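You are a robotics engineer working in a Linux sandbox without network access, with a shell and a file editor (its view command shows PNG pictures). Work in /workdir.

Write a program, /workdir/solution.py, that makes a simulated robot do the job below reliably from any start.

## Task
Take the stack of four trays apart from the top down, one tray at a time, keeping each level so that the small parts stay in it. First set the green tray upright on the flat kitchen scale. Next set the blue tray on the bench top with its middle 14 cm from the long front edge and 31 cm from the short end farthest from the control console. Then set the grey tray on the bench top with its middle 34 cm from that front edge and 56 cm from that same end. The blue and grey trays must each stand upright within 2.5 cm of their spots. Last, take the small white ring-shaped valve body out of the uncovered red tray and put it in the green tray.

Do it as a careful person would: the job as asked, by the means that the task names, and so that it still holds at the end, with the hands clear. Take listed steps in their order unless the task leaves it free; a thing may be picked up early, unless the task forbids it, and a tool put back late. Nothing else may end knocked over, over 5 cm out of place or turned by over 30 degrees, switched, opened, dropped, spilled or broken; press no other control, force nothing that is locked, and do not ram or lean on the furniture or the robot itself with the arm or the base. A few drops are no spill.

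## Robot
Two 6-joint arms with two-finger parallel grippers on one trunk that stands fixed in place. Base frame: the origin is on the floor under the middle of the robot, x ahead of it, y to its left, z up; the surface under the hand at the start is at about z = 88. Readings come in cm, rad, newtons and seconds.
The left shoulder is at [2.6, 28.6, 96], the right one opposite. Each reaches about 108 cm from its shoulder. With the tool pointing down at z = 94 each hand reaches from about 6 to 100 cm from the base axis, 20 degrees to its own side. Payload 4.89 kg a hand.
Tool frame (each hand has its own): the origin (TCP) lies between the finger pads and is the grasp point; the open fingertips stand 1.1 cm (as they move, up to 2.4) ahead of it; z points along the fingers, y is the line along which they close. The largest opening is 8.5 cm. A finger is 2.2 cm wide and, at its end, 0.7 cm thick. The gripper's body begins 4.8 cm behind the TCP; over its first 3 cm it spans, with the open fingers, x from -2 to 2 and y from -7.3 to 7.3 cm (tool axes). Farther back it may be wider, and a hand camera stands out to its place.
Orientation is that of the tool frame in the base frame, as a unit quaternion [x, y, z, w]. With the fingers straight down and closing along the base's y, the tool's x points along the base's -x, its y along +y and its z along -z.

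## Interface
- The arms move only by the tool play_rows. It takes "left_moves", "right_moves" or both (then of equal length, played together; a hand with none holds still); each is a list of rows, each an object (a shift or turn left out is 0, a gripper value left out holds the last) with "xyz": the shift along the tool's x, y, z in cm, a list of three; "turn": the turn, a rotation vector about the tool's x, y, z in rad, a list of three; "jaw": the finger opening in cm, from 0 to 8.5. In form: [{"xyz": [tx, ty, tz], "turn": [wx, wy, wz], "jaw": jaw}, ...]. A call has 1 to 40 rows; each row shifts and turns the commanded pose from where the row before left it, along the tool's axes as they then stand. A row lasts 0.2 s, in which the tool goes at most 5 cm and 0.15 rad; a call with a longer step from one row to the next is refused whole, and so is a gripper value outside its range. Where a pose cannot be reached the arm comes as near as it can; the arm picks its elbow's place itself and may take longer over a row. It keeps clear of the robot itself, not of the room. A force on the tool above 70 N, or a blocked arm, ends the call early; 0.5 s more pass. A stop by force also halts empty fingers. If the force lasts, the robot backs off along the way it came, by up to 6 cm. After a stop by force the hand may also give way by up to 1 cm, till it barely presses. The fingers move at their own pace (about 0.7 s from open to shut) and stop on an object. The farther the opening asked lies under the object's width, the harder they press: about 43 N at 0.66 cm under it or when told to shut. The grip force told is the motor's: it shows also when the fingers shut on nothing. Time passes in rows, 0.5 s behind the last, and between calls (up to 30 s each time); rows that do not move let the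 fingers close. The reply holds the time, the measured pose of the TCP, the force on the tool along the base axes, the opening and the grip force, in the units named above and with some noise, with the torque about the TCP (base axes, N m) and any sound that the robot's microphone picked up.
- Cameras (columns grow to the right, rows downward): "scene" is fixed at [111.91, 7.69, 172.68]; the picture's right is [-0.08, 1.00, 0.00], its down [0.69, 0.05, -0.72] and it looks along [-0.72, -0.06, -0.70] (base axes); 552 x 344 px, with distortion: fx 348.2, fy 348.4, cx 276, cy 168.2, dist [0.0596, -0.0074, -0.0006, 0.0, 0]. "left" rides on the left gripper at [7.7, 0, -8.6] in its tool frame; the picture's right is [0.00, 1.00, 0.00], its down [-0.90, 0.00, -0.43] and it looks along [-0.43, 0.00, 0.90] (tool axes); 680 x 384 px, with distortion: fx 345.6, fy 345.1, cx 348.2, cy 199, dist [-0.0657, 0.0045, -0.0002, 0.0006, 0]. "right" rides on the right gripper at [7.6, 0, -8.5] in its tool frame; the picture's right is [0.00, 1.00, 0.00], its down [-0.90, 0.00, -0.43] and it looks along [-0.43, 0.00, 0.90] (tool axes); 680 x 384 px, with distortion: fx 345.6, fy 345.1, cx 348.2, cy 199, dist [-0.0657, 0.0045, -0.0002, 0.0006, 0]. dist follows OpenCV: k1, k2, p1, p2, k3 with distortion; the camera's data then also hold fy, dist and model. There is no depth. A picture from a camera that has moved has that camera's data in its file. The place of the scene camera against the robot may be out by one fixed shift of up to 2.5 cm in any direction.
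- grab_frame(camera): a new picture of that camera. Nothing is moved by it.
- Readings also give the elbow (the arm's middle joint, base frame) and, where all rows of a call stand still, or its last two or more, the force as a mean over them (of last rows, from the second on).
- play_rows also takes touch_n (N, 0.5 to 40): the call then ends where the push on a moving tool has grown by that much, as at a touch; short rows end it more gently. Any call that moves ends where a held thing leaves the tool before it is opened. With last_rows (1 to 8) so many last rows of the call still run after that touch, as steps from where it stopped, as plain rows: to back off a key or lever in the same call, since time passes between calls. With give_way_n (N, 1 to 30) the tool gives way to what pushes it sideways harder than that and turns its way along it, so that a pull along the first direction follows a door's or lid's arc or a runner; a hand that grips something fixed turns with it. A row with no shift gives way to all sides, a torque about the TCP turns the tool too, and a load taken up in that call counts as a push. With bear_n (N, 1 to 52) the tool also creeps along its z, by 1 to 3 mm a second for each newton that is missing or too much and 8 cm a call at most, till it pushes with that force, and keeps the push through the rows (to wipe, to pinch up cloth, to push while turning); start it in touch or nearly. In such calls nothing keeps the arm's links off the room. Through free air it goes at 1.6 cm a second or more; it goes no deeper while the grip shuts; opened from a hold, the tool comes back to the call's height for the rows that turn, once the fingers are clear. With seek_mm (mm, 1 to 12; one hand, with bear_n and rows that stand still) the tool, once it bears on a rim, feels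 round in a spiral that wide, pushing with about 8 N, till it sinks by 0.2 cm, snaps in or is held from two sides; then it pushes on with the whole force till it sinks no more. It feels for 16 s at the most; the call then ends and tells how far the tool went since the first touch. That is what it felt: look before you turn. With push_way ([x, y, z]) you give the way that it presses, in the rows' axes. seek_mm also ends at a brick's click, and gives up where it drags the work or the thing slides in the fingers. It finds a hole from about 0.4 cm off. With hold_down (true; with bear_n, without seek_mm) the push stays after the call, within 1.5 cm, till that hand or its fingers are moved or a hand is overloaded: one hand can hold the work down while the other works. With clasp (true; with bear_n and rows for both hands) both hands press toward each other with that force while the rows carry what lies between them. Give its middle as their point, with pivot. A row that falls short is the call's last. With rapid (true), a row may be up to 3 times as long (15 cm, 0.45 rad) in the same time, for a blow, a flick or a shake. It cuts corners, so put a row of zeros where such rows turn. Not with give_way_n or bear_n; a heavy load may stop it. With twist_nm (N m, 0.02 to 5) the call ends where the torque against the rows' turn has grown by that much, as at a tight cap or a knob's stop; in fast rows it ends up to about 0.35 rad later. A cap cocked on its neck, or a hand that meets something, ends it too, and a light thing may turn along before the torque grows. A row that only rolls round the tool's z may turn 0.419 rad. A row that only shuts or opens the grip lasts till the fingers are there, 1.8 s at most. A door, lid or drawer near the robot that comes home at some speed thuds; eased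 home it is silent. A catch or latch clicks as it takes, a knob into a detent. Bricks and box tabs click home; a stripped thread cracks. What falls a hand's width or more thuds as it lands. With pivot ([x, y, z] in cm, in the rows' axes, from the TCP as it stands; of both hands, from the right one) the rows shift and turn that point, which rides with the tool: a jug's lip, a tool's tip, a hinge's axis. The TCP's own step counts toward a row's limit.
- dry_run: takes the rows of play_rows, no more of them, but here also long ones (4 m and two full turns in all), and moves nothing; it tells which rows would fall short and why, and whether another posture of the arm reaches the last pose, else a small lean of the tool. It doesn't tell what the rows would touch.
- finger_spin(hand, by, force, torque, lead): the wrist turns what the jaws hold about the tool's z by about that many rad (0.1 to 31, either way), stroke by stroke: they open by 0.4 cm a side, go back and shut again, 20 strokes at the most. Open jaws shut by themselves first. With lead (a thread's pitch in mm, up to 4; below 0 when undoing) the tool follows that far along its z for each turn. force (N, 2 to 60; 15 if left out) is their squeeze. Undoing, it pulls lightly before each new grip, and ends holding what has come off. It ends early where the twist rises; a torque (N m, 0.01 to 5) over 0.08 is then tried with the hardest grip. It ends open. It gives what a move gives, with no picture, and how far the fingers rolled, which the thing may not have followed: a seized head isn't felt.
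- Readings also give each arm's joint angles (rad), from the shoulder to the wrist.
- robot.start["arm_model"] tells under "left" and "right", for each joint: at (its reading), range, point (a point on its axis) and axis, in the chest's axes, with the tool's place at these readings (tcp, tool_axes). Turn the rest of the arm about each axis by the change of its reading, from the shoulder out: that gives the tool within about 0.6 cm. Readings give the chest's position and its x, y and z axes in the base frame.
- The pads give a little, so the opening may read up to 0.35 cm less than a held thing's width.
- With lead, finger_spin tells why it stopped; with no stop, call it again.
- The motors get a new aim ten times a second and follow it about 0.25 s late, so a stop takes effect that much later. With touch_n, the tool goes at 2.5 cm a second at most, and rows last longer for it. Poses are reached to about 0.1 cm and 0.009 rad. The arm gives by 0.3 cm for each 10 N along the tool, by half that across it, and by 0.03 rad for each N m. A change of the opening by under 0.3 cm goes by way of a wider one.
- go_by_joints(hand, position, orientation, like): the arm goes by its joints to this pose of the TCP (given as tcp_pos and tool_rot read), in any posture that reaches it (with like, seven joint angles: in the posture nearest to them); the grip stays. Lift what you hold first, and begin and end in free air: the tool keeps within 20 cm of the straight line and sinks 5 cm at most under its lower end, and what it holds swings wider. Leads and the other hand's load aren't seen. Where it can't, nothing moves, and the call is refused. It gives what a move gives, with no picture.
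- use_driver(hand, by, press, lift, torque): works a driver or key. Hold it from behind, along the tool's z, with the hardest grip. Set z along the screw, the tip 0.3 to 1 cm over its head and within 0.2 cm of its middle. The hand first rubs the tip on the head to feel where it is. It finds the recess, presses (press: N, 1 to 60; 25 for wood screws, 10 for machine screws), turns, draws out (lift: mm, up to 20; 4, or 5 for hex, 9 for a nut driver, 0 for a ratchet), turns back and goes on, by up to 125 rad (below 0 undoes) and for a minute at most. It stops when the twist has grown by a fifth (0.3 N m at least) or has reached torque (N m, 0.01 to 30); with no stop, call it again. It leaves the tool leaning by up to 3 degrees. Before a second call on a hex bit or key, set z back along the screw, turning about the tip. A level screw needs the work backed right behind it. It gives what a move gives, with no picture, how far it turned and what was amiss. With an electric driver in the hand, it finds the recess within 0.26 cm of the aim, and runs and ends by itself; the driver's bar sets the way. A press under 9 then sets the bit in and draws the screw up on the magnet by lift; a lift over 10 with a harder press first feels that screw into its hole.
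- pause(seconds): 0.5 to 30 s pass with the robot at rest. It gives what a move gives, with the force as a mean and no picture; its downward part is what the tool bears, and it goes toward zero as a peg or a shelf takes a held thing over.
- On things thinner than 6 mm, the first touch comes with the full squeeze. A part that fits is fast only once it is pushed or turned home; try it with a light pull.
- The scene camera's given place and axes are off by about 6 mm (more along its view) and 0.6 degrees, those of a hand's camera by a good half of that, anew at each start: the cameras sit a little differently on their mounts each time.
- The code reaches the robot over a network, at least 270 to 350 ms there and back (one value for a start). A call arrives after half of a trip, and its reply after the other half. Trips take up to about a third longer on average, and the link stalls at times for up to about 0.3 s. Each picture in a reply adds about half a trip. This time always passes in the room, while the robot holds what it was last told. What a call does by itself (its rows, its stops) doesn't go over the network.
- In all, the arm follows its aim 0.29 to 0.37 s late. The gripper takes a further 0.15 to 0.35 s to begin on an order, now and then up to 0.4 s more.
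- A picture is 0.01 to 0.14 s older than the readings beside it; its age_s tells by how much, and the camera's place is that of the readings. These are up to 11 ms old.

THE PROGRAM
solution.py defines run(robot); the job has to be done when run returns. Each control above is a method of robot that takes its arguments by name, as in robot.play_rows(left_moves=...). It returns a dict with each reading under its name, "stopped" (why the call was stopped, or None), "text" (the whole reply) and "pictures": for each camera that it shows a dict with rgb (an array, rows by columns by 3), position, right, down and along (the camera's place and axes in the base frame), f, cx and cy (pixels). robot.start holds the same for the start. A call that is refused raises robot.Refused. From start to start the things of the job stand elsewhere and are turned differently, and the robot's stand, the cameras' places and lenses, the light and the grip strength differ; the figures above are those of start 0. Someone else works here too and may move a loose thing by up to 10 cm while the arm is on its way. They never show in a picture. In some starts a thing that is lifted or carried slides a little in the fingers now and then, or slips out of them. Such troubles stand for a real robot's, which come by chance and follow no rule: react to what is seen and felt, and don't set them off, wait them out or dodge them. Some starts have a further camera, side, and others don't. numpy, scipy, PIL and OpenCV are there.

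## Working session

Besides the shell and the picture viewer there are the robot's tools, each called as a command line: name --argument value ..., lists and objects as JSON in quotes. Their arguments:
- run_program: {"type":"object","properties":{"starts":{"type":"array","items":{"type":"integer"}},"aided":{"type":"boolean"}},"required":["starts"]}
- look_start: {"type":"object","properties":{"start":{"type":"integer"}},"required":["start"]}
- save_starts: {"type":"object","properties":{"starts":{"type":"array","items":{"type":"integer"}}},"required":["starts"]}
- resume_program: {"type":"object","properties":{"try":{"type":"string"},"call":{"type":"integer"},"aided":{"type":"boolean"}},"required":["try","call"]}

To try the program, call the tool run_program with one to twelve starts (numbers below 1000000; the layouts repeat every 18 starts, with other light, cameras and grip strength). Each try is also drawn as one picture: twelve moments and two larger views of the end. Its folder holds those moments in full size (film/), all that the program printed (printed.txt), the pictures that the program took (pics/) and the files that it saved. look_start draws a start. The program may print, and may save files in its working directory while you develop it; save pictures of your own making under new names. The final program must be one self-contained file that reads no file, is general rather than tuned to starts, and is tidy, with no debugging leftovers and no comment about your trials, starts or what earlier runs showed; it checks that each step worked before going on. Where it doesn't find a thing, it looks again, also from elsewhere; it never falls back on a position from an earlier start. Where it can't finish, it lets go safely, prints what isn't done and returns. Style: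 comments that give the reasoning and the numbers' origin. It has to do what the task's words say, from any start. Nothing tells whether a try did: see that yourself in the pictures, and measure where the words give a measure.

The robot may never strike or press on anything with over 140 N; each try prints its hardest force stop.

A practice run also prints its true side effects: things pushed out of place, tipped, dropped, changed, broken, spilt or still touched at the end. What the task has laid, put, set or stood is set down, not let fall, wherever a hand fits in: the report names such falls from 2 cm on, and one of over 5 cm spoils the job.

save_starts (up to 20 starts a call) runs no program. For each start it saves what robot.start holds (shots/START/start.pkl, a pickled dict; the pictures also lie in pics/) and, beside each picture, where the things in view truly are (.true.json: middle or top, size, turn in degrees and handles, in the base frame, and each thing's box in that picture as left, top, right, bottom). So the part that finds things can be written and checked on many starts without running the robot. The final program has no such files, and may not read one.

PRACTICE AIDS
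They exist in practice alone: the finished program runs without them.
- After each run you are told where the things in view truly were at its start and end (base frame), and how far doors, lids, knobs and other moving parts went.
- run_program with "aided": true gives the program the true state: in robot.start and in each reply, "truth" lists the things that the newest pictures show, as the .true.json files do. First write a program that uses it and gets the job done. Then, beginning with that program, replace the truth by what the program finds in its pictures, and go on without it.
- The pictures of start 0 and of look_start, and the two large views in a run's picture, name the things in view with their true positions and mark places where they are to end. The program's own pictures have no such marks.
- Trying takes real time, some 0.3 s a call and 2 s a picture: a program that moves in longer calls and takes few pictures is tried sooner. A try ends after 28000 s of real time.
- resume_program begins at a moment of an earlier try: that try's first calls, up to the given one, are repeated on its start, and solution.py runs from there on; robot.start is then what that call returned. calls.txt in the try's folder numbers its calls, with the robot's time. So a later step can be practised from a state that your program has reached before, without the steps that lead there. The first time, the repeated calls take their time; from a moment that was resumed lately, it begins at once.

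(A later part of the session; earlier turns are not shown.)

run_program --starts '[306,308,310,311,313,314,316,319,321,322,343,345]'

```text
start 306: the program ran to its end; ended at 297 s after 117 calls; force stops 0; side effects: none; picture: runs/019_start306/film.png
truly, at the start (base frame, cm): passed tray middle [41.5, -5.0, 103.5], turned 0.0 degrees; kitchen scale pan top [66.3, 34.0, 89.8], turned -90.0 degrees; housing tray middle [41.5, -5.0, 99.2], turned 0.0 degrees; bench top top [55.0, 30.0, 88.0], turned -90.0 degrees; sample tray middle [41.5, -5.0, 94.7], turned -90.0 degrees; connector housing middle [44.3, -0.2, 98.1], turned -27.0 degrees; connector housing middle [38.5, -0.2, 98.1], turned -2.0 degrees; connector housing middle [38.5, -10.2, 98.1], turned -9.0 degrees; connector housing middle [44.3, -10.2, 98.1], turned 3.0 degrees; valve body middle [45.5, -2.0, 94.0], turned -56.0 degrees; valve body middle [45.5, -8.0, 94.0], turned -39.0 degrees; kitchen scale tare button middle [55.9, 28.5, 89.9], slid to -0.0 (shut 0.0, open 0.2); scrap tray middle [41.5, -5.0, 90.2], turned 0.0 degrees; kitchen scale middle [64.5, 34.0, 88.9], turned -90.0 degrees
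truly, at the end (base frame, cm): passed tray middle [66.9, 34.0, 91.8], turned 0.0 degrees; kitchen scale pan top [66.3, 34.0, 89.8], turned -90.0 degrees; housing tray middle [47.4, -35.1, 90.2], turned 0.0 degrees; bench top top [55.0, 30.0, 88.0], turned -90.0 degrees; sample tray middle [67.3, -10.1, 90.2], turned -90.0 degrees; valve body middle [66.9, 34.0, 91.2], turned -90.0 degrees; connector housing middle [44.2, -40.3, 89.1], turned -9.0 degrees; connector housing middle [44.3, -35.3, 89.1], turned 7.0 degrees; connector housing middle [50.1, -40.3, 89.1], turned 3.0 degrees; connector housing middle [44.4, -30.3, 89.1], turned -2.0 degrees; connector housing middle [50.1, -35.3, 89.1], turned -15.0 degrees; connector housing middle [50.2, -30.3, 89.1], turned -27.0 degrees; kitchen scale tare button middle [55.9, 28.5, 89.9], slid to -0.0 (shut 0.0, open 0.2)
truly, parts that move: kitchen scale tare button slides from 0 (shut) to 2 (open) mm: -0 at the start, -0 to -0 on the way, -0 at the end; sealing screw turns from 0 (shut) to 1980 (open) degrees: 0 at the start, 0 to 0 on the way, 0 at the end; seal test button slides from 0 (shut) to 4 (open) mm: -0 at the start, -0 to -0 on the way, -0 at the end; right press button slides from 0 (shut) to 4 (open) mm: -0 at the start, -0 to -0 on the way, -0 at the end
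Done: the three trays stand in their places and the valve body is in the green tray.

start 308: the program ran to its end; ended at 304 s after 117 calls; force stops 0; side effects: none; picture: runs/019_start308/film.png
truly, at the start (base frame, cm): passed tray middle [52.0, -4.2, 103.5], turned 0.0 degrees; kitchen scale pan top [76.8, 34.8, 89.8], turned -90.0 degrees; housing tray middle [52.0, -4.2, 99.2], turned 0.0 degrees; bench top top [60.0, 35.0, 88.0], turned -90.0 degrees; sample tray middle [52.0, -4.2, 94.7], turned -90.0 degrees; connector housing middle [49.0, 0.6, 98.1], turned -2.0 degrees; connector housing middle [54.8, 0.6, 98.1], turned -27.0 degrees; connector housing middle [49.0, -9.4, 98.1], turned -9.0 degrees; connector housing middle [54.8, -9.4, 98.1], turned 3.0 degrees; valve body middle [56.0, -1.2, 94.0], turned -56.0 degrees; valve body middle [47.5, -7.2, 94.0], turned -73.0 degrees; valve body middle [56.0, -7.2, 94.0], turned -39.0 degrees; scrap tray middle [52.0, -4.2, 90.2], turned 0.0 degrees; kitchen scale tare button middle [66.4, 29.3, 89.9], slid to -0.0 (shut 0.0, open 0.2)
truly, at the end (base frame, cm): passed tray middle [77.3, 34.8, 91.8], turned 0.0 degrees; kitchen scale pan top [76.8, 34.8, 89.8], turned -90.0 degrees; housing tray middle [52.2, -30.1, 90.2], turned 1.0 degrees; bench top top [60.0, 35.0, 88.0], turned -90.0 degrees; sample tray middle [72.0, -5.0, 90.2], turned -90.0 degrees; valve body middle [77.4, 34.7, 91.2], turned -90.0 degrees; connector housing middle [49.2, -35.3, 89.1], turned -8.0 degrees; connector housing middle [49.2, -30.3, 89.1], turned 8.0 degrees; connector housing middle [55.0, -35.3, 89.1], turned 4.0 degrees; connector housing middle [49.1, -25.3, 89.1], turned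 -1.0 degrees; connector housing middle [55.0, -30.3, 89.1], turned -14.0 degrees; connector housing middle [54.9, -25.3, 89.1], turned -26.0 degrees
truly, parts that move: kitchen scale tare button slides from 0 (shut) to 2 (open) mm: -0 at the start, -0 to -0 on the way, -0 at the end; sealing screw turns from 0 (shut) to 1980 (open) degrees: 0 at the start, 0 to 0 on the way, 0 at the end; seal test button slides from 0 (shut) to 4 (open) mm: -0 at the start, -0 to -0 on the way, -0 at the end; pressure plate slides from 0 (shut) to 52 (open) mm: 0 at the start, 0 to 0 on the way, 0 at the end; sealing pad slides from 0 (shut) to 4 (open) mm: -0 at the start, -0 to -0 on the way, -0 at the end; right press button slides from 0 (shut) to 4 (open) mm: -0 at the start, -0 to -0 on the way, -0 at the end
Done: the three trays stand in their places and the valve body is in the green tray.

start 310: the program ran to its end; ended at 306 s after 119 calls; force stops 0; side effects: none; picture: runs/019_start310/film.png
truly, at the start (base frame, cm): passed tray middle [47.0, 10.8, 103.5], turned 0.0 degrees; kitchen scale pan top [71.8, 49.8, 89.8], turned -90.0 degrees; housing tray middle [47.0, 10.8, 99.2], turned 0.0 degrees; bench top top [55.0, 40.0, 88.0], turned -90.0 degrees; sample tray middle [47.0, 10.8, 94.7], turned -90.0 degrees; connector housing middle [44.0, 15.6, 98.1], turned -2.0 degrees; connector housing middle [49.8, 15.6, 98.1], turned -27.0 degrees; connector housing middle [44.0, 5.6, 98.1], turned -9.0 degrees; connector housing middle [49.8, 5.6, 98.1], turned 3.0 degrees; valve body middle [51.0, 13.8, 94.0], turned -56.0 degrees; kitchen scale tare button middle [61.4, 44.3, 89.9], slid to -0.0 (shut 0.0, open 0.2); valve body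 middle [51.0, 7.8, 94.0], turned -39.0 degrees; scrap tray middle [47.0, 10.8, 90.2], turned 0.0 degrees
truly, at the end (base frame, cm): passed tray middle [72.2, 49.8, 91.8], turned 0.0 degrees; kitchen scale pan top [71.8, 49.8, 89.8], turned -90.0 degrees; housing tray middle [47.2, -25.3, 90.2], turned 0.0 degrees; bench top top [55.0, 40.0, 88.0], turned -90.0 degrees; sample tray middle [67.1, 0.0, 90.2], turned -90.0 degrees; valve body middle [72.3, 49.8, 91.2], turned -90.0 degrees; connector housing middle [44.2, -30.5, 89.1], turned -9.0 degrees; connector housing middle [50.0, -30.5, 89.1], turned 3.0 degrees; connector housing middle [44.2, -25.5, 89.1], turned 8.0 degrees; connector housing middle [50.0, -25.5, 89.1], turned -15.0 degrees; kitchen scale tare button middle [61.4, 44.3, 89.9], slid to -0.0 (shut 0.0, open 0.2); connector housing middle [44.3, -20.5, 89.1], turned -2.0 degrees; connector housing middle [50.1, -20.5, 89.1], turned -27.0 degrees
truly, parts that move: kitchen scale tare button slides from 0 (shut) to 2 (open) mm: -0 at the start, -0 to -0 on the way, -0 at the end; sealing screw turns from 0 (shut) to 1980 (open) degrees: 0 at the start, 0 to 0 on the way, 0 at the end; seal test button slides from 0 (shut) to 4 (open) mm: -0 at the start, -0 to -0 on the way, -0 at the end; pressure plate slides from 0 (shut) to 52 (open) mm: 0 at the start, 0 to 0 on the way, 0 at the end; sealing pad slides from 0 (shut) to 4 (open) mm: -0 at the start, -0 to -0 on the way, -0 at the end; right press button slides from 0 (shut) to 4 (open) mm: -0 at the start, -0 to -0 on the way, -0 at the end
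Done: the three trays stand in their places and the valve body is in the green tray.

start 311: the program ran to its end; ended at 303 s after 117 calls; force stops 0; side effects: none; picture: runs/019_start311/film.png
truly, at the start (base frame, cm): passed tray middle [42.0, 10.7, 103.5], turned 0.0 degrees; kitchen scale pan top [66.8, 49.7, 89.8], turned -90.0 degrees; housing tray middle [42.0, 10.7, 99.2], turned 0.0 degrees; bench top top [50.0, 40.0, 88.0], turned -90.0 degrees; sample tray middle [42.0, 10.7, 94.7], turned -90.0 degrees; valve body middle [42.0, 10.7, 89.4], turned -90.0 degrees; connector housing middle [39.0, 5.5, 98.1], turned -9.0 degrees; connector housing middle [44.8, 5.5, 98.1], turned 3.0 degrees; connector housing middle [39.0, 15.5, 98.1], turned -2.0 degrees; connector housing middle [44.8, 15.5, 98.1], turned -27.0 degrees; connector housing middle [39.0, 10.5, 98.1], turned 8.0 degrees; connector housing middle [44.8, 10.5, 98.1], turned -15.0 degrees; valve body middle [46.0, 7.7, 94.0], turned -39.0 degrees; valve body middle [46.0, 13.7, 94.0], turned -56.0 degrees; scrap tray middle [42.0, 10.7, 90.2], turned 0.0 degrees; sponge middle [62.0, -23.0, 89.6]
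truly, at the end (base frame, cm): passed tray middle [67.2, 49.7, 91.8], turned 0.0 degrees; kitchen scale pan top [66.8, 49.7, 89.8], turned -90.0 degrees; housing tray middle [41.9, -25.0, 90.2], turned 0.0 degrees; bench top top [50.0, 40.0, 88.0], turned -90.0 degrees; sample tray middle [62.1, -0.1, 90.2], turned -90.0 degrees; valve body middle [67.2, 49.8, 91.2], turned -90.0 degrees; connector housing middle [38.9, -30.3, 89.1], turned -9.0 degrees; connector housing middle [44.6, -30.3, 89.1], turned 3.0 degrees; kitchen scale tare button middle [56.4, 44.2, 89.9], slid to -0.0 (shut 0.0, open 0.2); connector housing middle [38.9, -25.2, 89.1], turned 8.0 degrees; connector housing middle [44.6, -25.3, 89.1], turned -15.0 degrees; measuring jug middle [66.0, -47.0, 95.2], turned -130.0 degrees; connector housing middle [38.9, -20.2, 89.1], turned -2.0 degrees; connector housing middle [44.7, -20.2, 89.1], turned -27.0 degrees; nail brush middle [62.0, -32.0, 89.7], turned 5.0 degrees
truly, parts that move: kitchen scale tare button slides from 0 (shut) to 2 (open) mm: -0 at the start, -0 to -0 on the way, -0 at the end; sealing screw turns from 0 (shut) to 1980 (open) degrees: 0 at the start, 0 to 0 on the way, 0 at the end; pressure plate slides from 0 (shut) to 52 (open) mm: 0 at the start, 0 to 0 on the way, 0 at the end; seal test button slides from 0 (shut) to 4 (open) mm: -0 at the start, -0 to -0 on the way, -0 at the end; sealing pad slides from 0 (shut) to 4 (open) mm: -0 at the start, -0 to -0 on the way, -0 at the end; right press button slides from 0 (shut) to 4 (open) mm: -0 at the start, -0 to -0 on the way, -0 at the end; press ram slides from 0 (shut) to 60 (open) mm: -0 at the start, -0 to -0 on the way, -0 at the end
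Done: the three trays stand in their places and the valve body is in the green tray.

start 313: the program ran to its end; ended at 295 s after 118 calls; force stops 0; side effects: none; picture: runs/019_start313/film.png
truly, at the start (base frame, cm): passed tray middle [42.0, -0.4, 103.5], turned 0.0 degrees; kitchen scale pan top [66.8, 38.6, 89.8], turned -90.0 degrees; housing tray middle [42.0, -0.4, 99.2], turned 0.0 degrees; bench top top [50.0, 40.0, 88.0], turned -90.0 degrees; sample tray middle [42.0, -0.4, 94.7], turned -90.0 degrees; connector housing middle [39.0, -5.6, 98.1], turned -9.0 degrees; connector housing middle [44.8, -5.6, 98.1], turned 3.0 degrees; connector housing middle [39.0, 4.4, 98.1], turned -2.0 degrees; connector housing middle [44.8, 4.4, 98.1], turned -27.0 degrees; valve body middle [46.0, -3.4, 94.0], turned -39.0 degrees; valve body middle [46.0, 2.6, 94.0], turned -56.0 degrees; scrap tray middle [42.0, -0.4, 90.2], turned 0.0 degrees
truly, at the end (base frame, cm): passed tray middle [67.2, 38.6, 91.8], turned 0.0 degrees; kitchen scale pan top [66.8, 38.6, 89.8], turned -90.0 degrees; housing tray middle [42.3, -25.0, 90.2], turned 0.0 degrees; bench top top [50.0, 40.0, 88.0], turned -90.0 degrees; sample tray middle [61.8, 0.1, 90.2], turned -90.0 degrees; valve body middle [67.3, 38.3, 91.2], turned -90.0 degrees; connector housing middle [39.3, -30.2, 89.1], turned -9.0 degrees; connector housing middle [45.1, -30.2, 89.1], turned 4.0 degrees; connector housing middle [39.3, -25.2, 89.1], turned 8.0 degrees; connector housing middle [45.1, -25.2, 89.1], turned -15.0 degrees; kitchen scale tare button middle [56.4, 33.1, 89.9], slid to -0.0 (shut 0.0, open 0.2); measuring jug middle [66.0, -47.0, 95.2], turned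 -130.0 degrees; connector housing middle [39.3, -20.2, 89.1], turned -1.0 degrees; connector housing middle [45.1, -20.2, 89.1], turned -26.0 degrees; nail brush middle [62.0, -32.0, 89.7], turned 5.0 degrees
truly, parts that move: kitchen scale tare button slides from 0 (shut) to 2 (open) mm: -0 at the start, -0 to -0 on the way, -0 at the end; sealing screw turns from 0 (shut) to 1980 (open) degrees: 0 at the start, 0 to 0 on the way, 0 at the end; seal test button slides from 0 (shut) to 4 (open) mm: -0 at the start, -0 to -0 on the way, -0 at the end; pressure plate slides from 0 (shut) to 52 (open) mm: 0 at the start, 0 to 0 on the way, 0 at the end; sealing pad slides from 0 (shut) to 4 (open) mm: -0 at the start, -0 to -0 on the way, -0 at the end
Done: the three trays stand in their places and the valve body is in the green tray.

start 314: the program ran to its end; ended at 296 s after 121 calls; force stops 0; side effects: none; picture: runs/019_start314/film.png
truly, at the start (base frame, cm): passed tray middle [47.0, 3.4, 103.5], turned 0.0 degrees; kitchen scale pan top [71.8, 42.4, 89.8], turned -90.0 degrees; housing tray middle [47.0, 3.4, 99.2], turned 0.0 degrees; bench top top [55.0, 35.0, 88.0], turned -90.0 degrees; sample tray middle [47.0, 3.4, 94.7], turned -90.0 degrees; connector housing middle [44.0, -1.8, 98.1], turned -9.0 degrees; connector housing middle [49.8, -1.8, 98.1], turned 3.0 degrees; connector housing middle [44.0, 8.2, 98.1], turned -2.0 degrees; connector housing middle [49.8, 8.2, 98.1], turned -27.0 degrees; valve body middle [51.0, 0.4, 94.0], turned -39.0 degrees; valve body middle [51.0, 6.4, 94.0], turned -56.0 degrees; scrap tray middle [47.0, 3.4, 90.2], turned 0.0 degrees
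truly, at the end (base frame, cm): passed tray middle [72.5, 42.3, 91.8], turned 0.0 degrees; kitchen scale pan top [71.8, 42.4, 89.8], turned -90.0 degrees; housing tray middle [47.3, -30.1, 90.2], turned 0.0 degrees; bench top top [55.0, 35.0, 88.0], turned -90.0 degrees; sample tray middle [67.3, -4.9, 90.2], turned -90.0 degrees; valve body middle [72.5, 42.0, 91.2], turned -90.0 degrees; connector housing middle [44.2, -35.3, 89.1], turned -10.0 degrees; connector housing middle [44.3, -30.3, 89.1], turned 7.0 degrees; connector housing middle [50.0, -35.4, 89.1], turned 3.0 degrees; connector housing middle [50.1, -30.3, 89.1], turned -15.0 degrees; connector housing middle [44.3, -25.3, 89.1], turned -2.0 degrees; connector housing middle [50.1, -25.3, 89.1], turned -27.0 degrees; kitchen scale tare button middle [61.4, 36.9, 89.9], slid to -0.0 (shut 0.0, open 0.2)
truly, parts that move: kitchen scale tare button slides from 0 (shut) to 2 (open) mm: -0 at the start, -0 to -0 on the way, -0 at the end; sealing screw turns from 0 (shut) to 1980 (open) degrees: 0 at the start, 0 to 0 on the way, 0 at the end; pressure plate slides from 0 (shut) to 52 (open) mm: 0 at the start, 0 to 0 on the way, 0 at the end; seal test button slides from 0 (shut) to 4 (open) mm: -0 at the start, -0 to -0 on the way, -0 at the end; sealing pad slides from 0 (shut) to 4 (open) mm: -0 at the start, -0 to -0 on the way, -0 at the end; right press button slides from 0 (shut) to 4 (open) mm: -0 at the start, -0 to -0 on the way, -0 at the end
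Done: the three trays stand in their places and the valve body is in the green tray.

start 316: the program ran to its end; ended at 296 s after 117 calls; force stops 0; side effects: none; picture: runs/019_start316/film.png
truly, at the start (base frame, cm): passed tray middle [43.8, 0.0, 103.5], turned 0.0 degrees; kitchen scale pan top [68.6, 39.0, 89.8], turned -90.0 degrees; housing tray middle [43.8, 0.0, 99.2], turned 0.0 degrees; bench top top [55.0, 35.0, 88.0], turned -90.0 degrees; sample tray middle [43.8, 0.0, 94.7], turned -90.0 degrees; connector housing middle [46.6, -5.2, 98.1], turned 3.0 degrees; connector housing middle [40.8, -5.2, 98.1], turned -9.0 degrees; connector housing middle [40.8, 4.8, 98.1], turned -2.0 degrees; connector housing middle [46.6, 4.8, 98.1], turned -27.0 degrees; valve body middle [47.8, -3.0, 94.0], turned -39.0 degrees; valve body middle [47.8, 3.0, 94.0], turned -56.0 degrees; scrap tray middle [43.8, 0.0, 90.2], turned 0.0 degrees; kitchen scale tare button middle [58.2, 33.5, 89.9], slid to -0.0 (shut 0.0, open 0.2); sponge middle [67.0, -28.0, 89.6]
truly, at the end (base frame, cm): passed tray middle [69.2, 39.1, 91.8], turned 0.0 degrees; kitchen scale pan top [68.6, 39.0, 89.8], turned -90.0 degrees; housing tray middle [47.1, -30.2, 90.2], turned 0.0 degrees; bench top top [55.0, 35.0, 88.0], turned -90.0 degrees; sample tray middle [67.1, -5.0, 90.2], turned -90.0 degrees; valve body middle [69.4, 38.9, 91.2], turned -90.0 degrees; connector housing middle [44.0, -35.4, 89.1], turned -9.0 degrees; connector housing middle [44.2, -30.4, 89.1], turned 7.0 degrees; connector housing middle [49.9, -35.5, 89.1], turned 3.0 degrees; connector housing middle [49.9, -30.4, 89.1], turned -15.0 degrees; connector housing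 middle [44.1, -25.4, 89.1], turned -2.0 degrees; connector housing middle [49.9, -25.4, 89.1], turned -27.0 degrees; kitchen scale tare button middle [58.2, 33.5, 89.9], slid to -0.0 (shut 0.0, open 0.2)
truly, parts that move: kitchen scale tare button slides from 0 (shut) to 2 (open) mm: -0 at the start, -0 to -0 on the way, -0 at the end; sealing screw turns from 0 (shut) to 1980 (open) degrees: 0 at the start, 0 to 0 on the way, 0 at the end; pressure plate slides from 0 (shut) to 52 (open) mm: 0 at the start, 0 to 0 on the way, 0 at the end; seal test button slides from 0 (shut) to 4 (open) mm: -0 at the start, -0 to -0 on the way, -0 at the end; sealing pad slides from 0 (shut) to 4 (open) mm: -0 at the start, -0 to -0 on the way, -0 at the end; right press button slides from 0 (shut) to 4 (open) mm: -0 at the start, -0 to -0 on the way, -0 at the end
Done: the three trays stand in their places and the valve body is in the green tray.

start 319: the program ran to its end; ended at 307 s after 118 calls; force stops 0; side effects: none; picture: runs/019_start319/film.png
truly, at the start (base frame, cm): passed tray middle [39.0, 5.0, 103.5], turned 0.0 degrees; kitchen scale pan top [63.8, 44.0, 89.8], turned -90.0 degrees; housing tray middle [39.0, 5.0, 99.2], turned 0.0 degrees; bench top top [55.0, 40.0, 88.0], turned -90.0 degrees; sample tray middle [39.0, 5.0, 94.7], turned -90.0 degrees; valve body middle [39.0, 5.0, 89.4], turned -90.0 degrees; connector housing middle [41.8, -0.2, 98.1], turned 3.0 degrees; connector housing middle [36.0, -0.2, 98.1], turned -9.0 degrees; connector housing middle [41.8, 4.8, 98.1], turned -15.0 degrees; connector housing middle [36.0, 4.8, 98.1], turned 8.0 degrees; connector housing middle [41.8, 9.8, 98.1], turned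 -27.0 degrees; valve body middle [43.0, 2.0, 94.0], turned -39.0 degrees; valve body middle [43.0, 8.0, 94.0], turned -56.0 degrees; scrap tray middle [39.0, 5.0, 90.2], turned 0.0 degrees; sponge middle [67.0, -23.0, 89.6]; nail brush middle [67.0, -32.0, 89.7], turned 5.0 degrees
truly, at the end (base frame, cm): passed tray middle [64.3, 43.9, 91.8], turned 0.0 degrees; kitchen scale pan top [63.8, 44.0, 89.8], turned -90.0 degrees; housing tray middle [47.4, -25.0, 90.2], turned 0.0 degrees; bench top top [55.0, 40.0, 88.0], turned -90.0 degrees; sample tray middle [67.0, 0.0, 90.2], turned -90.0 degrees; valve body middle [64.1, 44.0, 91.2], turned -90.0 degrees; kitchen scale tare button middle [53.4, 38.5, 89.9], slid to -0.0 (shut 0.0, open 0.2); connector housing middle [44.3, -30.2, 89.1], turned -9.0 degrees; connector housing middle [50.1, -30.2, 89.1], turned 3.0 degrees; connector housing middle [44.2, -25.2, 89.1], turned 9.0 degrees; connector housing middle [50.2, -25.2, 89.1], turned -15.0 degrees; connector housing middle [44.4, -20.2, 89.1], turned -2.0 degrees; kitchen scale middle [62.0, 44.0, 88.9], turned -90.0 degrees; connector housing middle [50.2, -20.2, 89.1], turned -27.0 degrees
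truly, parts that move: kitchen scale tare button slides from 0 (shut) to 2 (open) mm: -0 at the start, -0 to -0 on the way, -0 at the end; sealing screw turns from 0 (shut) to 1980 (open) degrees: 0 at the start, 0 to 0 on the way, 0 at the end; seal test button slides from 0 (shut) to 4 (open) mm: -0 at the start, -0 to -0 on the way, -0 at the end; pressure plate slides from 0 (shut) to 52 (open) mm: 0 at the start, 0 to 0 on the way, 0 at the end; sealing pad slides from 0 (shut) to 4 (open) mm: -0 at the start, -0 to -0 on the way, -0 at the end; right press button slides from 0 (shut) to 4 (open) mm: -0 at the start, -0 to -0 on the way, -0 at the end
Done: the three trays stand in their places and the valve body is in the green tray.

start 321: the program ran to its end; ended at 327 s after 125 calls; force stops 0; side effects: none; picture: runs/019_start321/film.png
truly, at the start (base frame, cm): passed tray middle [52.0, -4.3, 103.5], turned 0.0 degrees; kitchen scale pan top [76.8, 34.7, 89.8], turned -90.0 degrees; housing tray middle [52.0, -4.3, 99.2], turned 0.0 degrees; bench top top [60.0, 35.0, 88.0], turned -90.0 degrees; sample tray middle [52.0, -4.3, 94.7], turned -90.0 degrees; valve body middle [52.0, -4.3, 89.4], turned -90.0 degrees; connector housing middle [49.0, 0.5, 98.1], turned -2.0 degrees; connector housing middle [54.8, 0.5, 98.1], turned -27.0 degrees; connector housing middle [49.0, -4.5, 98.1], turned 8.0 degrees; connector housing middle [54.8, -4.5, 98.1], turned -15.0 degrees; connector housing middle [49.0, -9.5, 98.1], turned -9.0 degrees; valve body middle [56.0, -1.3, 94.0], turned -56.0 degrees; connector housing middle [54.8, -9.5, 98.1], turned 3.0 degrees; valve body middle [47.5, -7.3, 94.0], turned -73.0 degrees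; scrap tray middle [52.0, -4.3, 90.2], turned 0.0 degrees; kitchen scale tare button middle [66.4, 29.2, 89.9], slid to -0.0 (shut 0.0, open 0.2)
truly, at the end (base frame, cm): passed tray middle [77.4, 34.9, 91.8], turned 1.0 degrees; kitchen scale pan top [76.8, 34.7, 89.8], turned -90.0 degrees; housing tray middle [52.4, -30.2, 90.2], turned 0.0 degrees; bench top top [60.0, 35.0, 88.0], turned -90.0 degrees; sample tray middle [72.0, -4.9, 90.2], turned -90.0 degrees; valve body middle [77.5, 34.9, 91.2], turned -90.0 degrees; connector housing middle [49.3, -35.4, 89.1], turned -9.0 degrees; connector housing middle [49.2, -30.4, 89.1], turned 8.0 degrees; connector housing middle [55.1, -35.4, 89.1], turned 3.0 degrees; connector housing middle [49.4, -25.4, 89.1], turned -2.0 degrees; connector housing middle [55.2, -30.4, 89.1], turned -15.0 degrees; connector housing middle [55.2, -25.4, 89.1], turned -27.0 degrees
truly, parts that move: kitchen scale tare button slides from 0 (shut) to 2 (open) mm: -0 at the start, -0 to -0 on the way, -0 at the end; sealing screw turns from 0 (shut) to 1980 (open) degrees: 0 at the start, 0 to 0 on the way, 0 at the end; seal test button slides from 0 (shut) to 4 (open) mm: -0 at the start, -0 to -0 on the way, -0 at the end; pressure plate slides from 0 (shut) to 52 (open) mm: 0 at the start, 0 to 0 on the way, 0 at the end; sealing pad slides from 0 (shut) to 4 (open) mm: -0 at the start, -0 to -0 on the way, -0 at the end
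The blue tray does not show where it was; looking for it again.
Done: the three trays stand in their places and the valve body is in the green tray.

start 322: the program ran to its end; ended at 306 s after 117 calls; force stops 0; side effects: none; picture: runs/019_start322/film.png
truly, at the start (base frame, cm): passed tray middle [47.0, -8.6, 103.5], turned 0.0 degrees; kitchen scale pan top [71.8, 30.4, 89.8], turned -90.0 degrees; housing tray middle [47.0, -8.6, 99.2], turned 0.0 degrees; bench top top [55.0, 30.0, 88.0], turned -90.0 degrees; sample tray middle [47.0, -8.6, 94.7], turned -90.0 degrees; connector housing middle [49.8, -13.8, 98.1], turned 3.0 degrees; connector housing middle [44.0, -13.8, 98.1], turned -9.0 degrees; connector housing middle [44.0, -3.8, 98.1], turned -2.0 degrees; connector housing middle [49.8, -3.8, 98.1], turned -27.0 degrees; valve body middle [42.5, -11.6, 94.0], turned -73.0 degrees; scrap tray middle [47.0, -8.6, 90.2], turned 0.0 degrees; sponge middle [67.0, -33.0, 89.6]; nail brush middle [67.0, -42.0, 89.7], turned 5.0 degrees; kitchen scale tare button middle [61.4, 24.9, 89.9], slid to -0.0 (shut 0.0, open 0.2)
truly, at the end (base frame, cm): passed tray middle [72.2, 30.4, 91.8], turned 0.0 degrees; kitchen scale pan top [71.8, 30.4, 89.8], turned -90.0 degrees; housing tray middle [46.8, -35.0, 90.2], turned 0.0 degrees; bench top top [55.0, 30.0, 88.0], turned -90.0 degrees; sample tray middle [67.1, -9.9, 90.2], turned -90.0 degrees; valve body middle [72.4, 30.5, 91.2], turned -90.0 degrees; connector housing middle [43.8, -40.2, 89.1], turned -9.0 degrees; connector housing middle [43.8, -35.2, 89.1], turned 8.0 degrees; connector housing middle [49.6, -40.2, 89.1], turned 3.0 degrees; connector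 housing middle [43.8, -30.2, 89.1], turned -2.0 degrees; connector housing middle [49.6, -35.2, 89.1], turned -15.0 degrees; connector housing middle [49.7, -30.2, 89.1], turned -27.0 degrees
truly, parts that move: kitchen scale tare button slides from 0 (shut) to 2 (open) mm: -0 at the start, -0 to -0 on the way, -0 at the end; sealing screw turns from 0 (shut) to 1980 (open) degrees: 0 at the start, 0 to 0 on the way, 0 at the end; pressure plate slides from 0 (shut) to 52 (open) mm: 0 at the start, 0 to 0 on the way, 0 at the end; seal test button slides from 0 (shut) to 4 (open) mm: -0 at the start, -0 to -0 on the way, -0 at the end; right press button slides from 0 (shut) to 4 (open) mm: -0 at the start, -0 to -0 on the way, -0 at the end; sealing pad slides from 0 (shut) to 4 (open) mm: -0 at the start, -0 to -0 on the way, -0 at the end
Done: the three trays stand in their places and the valve body is in the green tray.

start 343: the program ran to its end; ended at 305 s after 118 calls; force stops 0; side effects: none; picture: runs/019_start343/film.png
truly, at the start (base frame, cm): passed tray middle [43.8, -5.0, 103.5], turned 0.0 degrees; kitchen scale pan top [68.6, 34.0, 89.8], turned -90.0 degrees; housing tray middle [43.8, -5.0, 99.2], turned 0.0 degrees; bench top top [60.0, 30.0, 88.0], turned -90.0 degrees; sample tray middle [43.8, -5.0, 94.7], turned -90.0 degrees; connector housing middle [40.8, -0.2, 98.1], turned -2.0 degrees; connector housing middle [46.6, -0.2, 98.1], turned -27.0 degrees; connector housing middle [46.6, -10.2, 98.1], turned 3.0 degrees; connector housing middle [40.8, -10.2, 98.1], turned -9.0 degrees; valve body middle [47.8, -2.0, 94.0], turned -56.0 degrees; valve body middle [47.8, -8.0, 94.0], turned -39.0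 degrees; scrap tray middle [43.8, -5.0, 90.2], turned 0.0 degrees; sponge middle [72.0, -33.0, 89.6]; nail brush middle [72.0, -42.0, 89.7], turned 5.0 degrees; kitchen scale tare button middle [58.2, 28.5, 89.9], slid to -0.0 (shut 0.0, open 0.2)
truly, at the end (base frame, cm): passed tray middle [69.2, 34.0, 91.8], turned 0.0 degrees; kitchen scale pan top [68.6, 34.0, 89.8], turned -90.0 degrees; housing tray middle [52.3, -35.1, 90.2], turned 0.0 degrees; bench top top [60.0, 30.0, 88.0], turned -90.0 degrees; sample tray middle [72.2, -10.0, 90.2], turned -90.0 degrees; valve body middle [69.3, 33.8, 91.2], turned -90.0 degrees; connector housing middle [49.2, -40.3, 89.1], turned -10.0 degrees; connector housing middle [49.1, -35.3, 89.1], turned 8.0 degrees; connector housing middle [49.4, -30.3, 89.1], turned -2.0 degrees; connector housing middle [55.0, -40.3, 89.1], turned 3.0 degrees; connector housing middle [55.1, -35.3, 89.1], turned -16.0 degrees; connector housing middle [55.2, -30.3, 89.1], turned -27.0 degrees; kitchen scale tare button middle [58.2, 28.5, 89.9], slid to -0.0 (shut 0.0, open 0.2)
truly, parts that move: kitchen scale tare button slides from 0 (shut) to 2 (open) mm: -0 at the start, -0 to -0 on the way, -0 at the end; sealing screw turns from 0 (shut) to 1980 (open) degrees: 0 at the start, 0 to 0 on the way, 0 at the end; pressure plate slides from 0 (shut) to 52 (open) mm: 0 at the start, 0 to 0 on the way, 0 at the end; seal test button slides from 0 (shut) to 4 (open) mm: -0 at the start, -0 to -0 on the way, -0 at the end; right press button slides from 0 (shut) to 4 (open) mm: -0 at the start, -0 to -0 on the way, -0 at the end
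Done: the three trays stand in their places and the valve body is in the green tray.

start 345: the program ran to its end; ended at 302 s after 117 calls; force stops 0; side effects: none; picture: runs/019_start345/film.png
truly, at the start (base frame, cm): passed tray middle [52.0, 1.3, 103.5], turned 0.0 degrees; kitchen scale pan top [76.8, 40.3, 89.8], turned -90.0 degrees; housing tray middle [52.0, 1.3, 99.2], turned 0.0 degrees; bench top top [60.0, 40.0, 88.0], turned -90.0 degrees; sample tray middle [52.0, 1.3, 94.7], turned -90.0 degrees; connector housing middle [49.0, -3.9, 98.1], turned -9.0 degrees; connector housing middle [49.0, 6.1, 98.1], turned -2.0 degrees; connector housing middle [54.8, -3.9, 98.1], turned 3.0 degrees; connector housing middle [54.8, 6.1, 98.1], turned -27.0 degrees; valve body middle [47.5, -1.7, 94.0], turned -73.0 degrees; valve body middle [56.0, -1.7, 94.0], turned -39.0 degrees; valve body middle [56.0, 4.3, 94.0], turned -56.0 degrees; scrap tray middle [52.0, 1.3, 90.2], turned 0.0 degrees
truly, at the end (base frame, cm): passed tray middle [77.4, 40.2, 91.8], turned 0.0 degrees; kitchen scale pan top [76.8, 40.3, 89.8], turned -90.0 degrees; housing tray middle [52.2, -25.1, 90.2], turned 0.0 degrees; bench top top [60.0, 40.0, 88.0], turned -90.0 degrees; sample tray middle [72.2, 0.0, 90.2], turned -90.0 degrees; valve body middle [77.6, 40.1, 91.2], turned -90.0 degrees; connector housing middle [49.1, -30.3, 89.1], turned -9.0 degrees; connector housing middle [49.1, -25.3, 89.1], turned 8.0 degrees; connector housing middle [54.9, -30.3, 89.1], turned 3.0 degrees; connector housing middle [55.0, -25.3, 89.1], turned -15.0 degrees; connector housing middle [49.1, -20.3, 89.1], turned -2.0 degrees
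truly, parts that move: kitchen scale tare button slides from 0 (shut) to 2 (open) mm: -0 at the start, -0 to -0 on the way, -0 at the end; sealing screw turns from 0 (shut) to 1980 (open) degrees: 0 at the start, 0 to 0 on the way, 0 at the end; seal test button slides from 0 (shut) to 4 (open) mm: -0 at the start, -0 to -0 on the way, -0 at the end; pressure plate slides from 0 (shut) to 52 (open) mm: 0 at the start, 0 to 0 on the way, 0 at the end; sealing pad slides from 0 (shut) to 4 (open) mm: -0 at the start, -0 to -0 on the way, -0 at the end
Done: the three trays stand in their places and the valve body is in the green tray.
```

```bash
cd /workdir && cmp solution.py runs/019_start345/solution.py && echo same; grep -n -E "open\(|pickle|truth|imread|imwrite|import " solution.py
```

```text
same
12:from dataclasses import dataclass, replace
13:from itertools import product
15:import cv2
16:import numpy as np
17:from scipy import ndimage
18:from scipy.optimize import least_squares
19:from scipy.spatial.transform import Rotation
```

View /workdir/runs/019_start321/film.png

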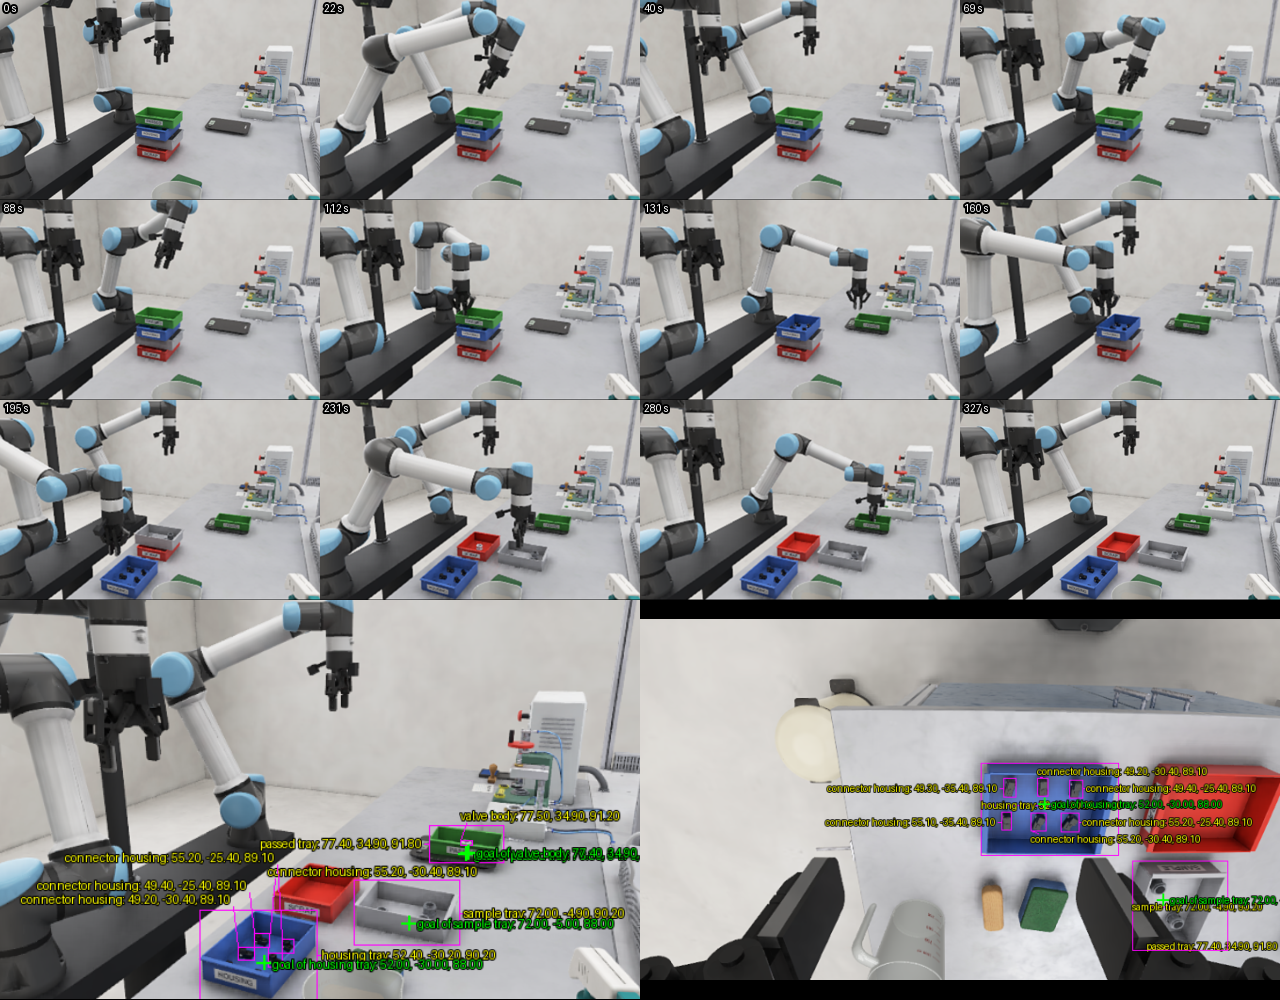

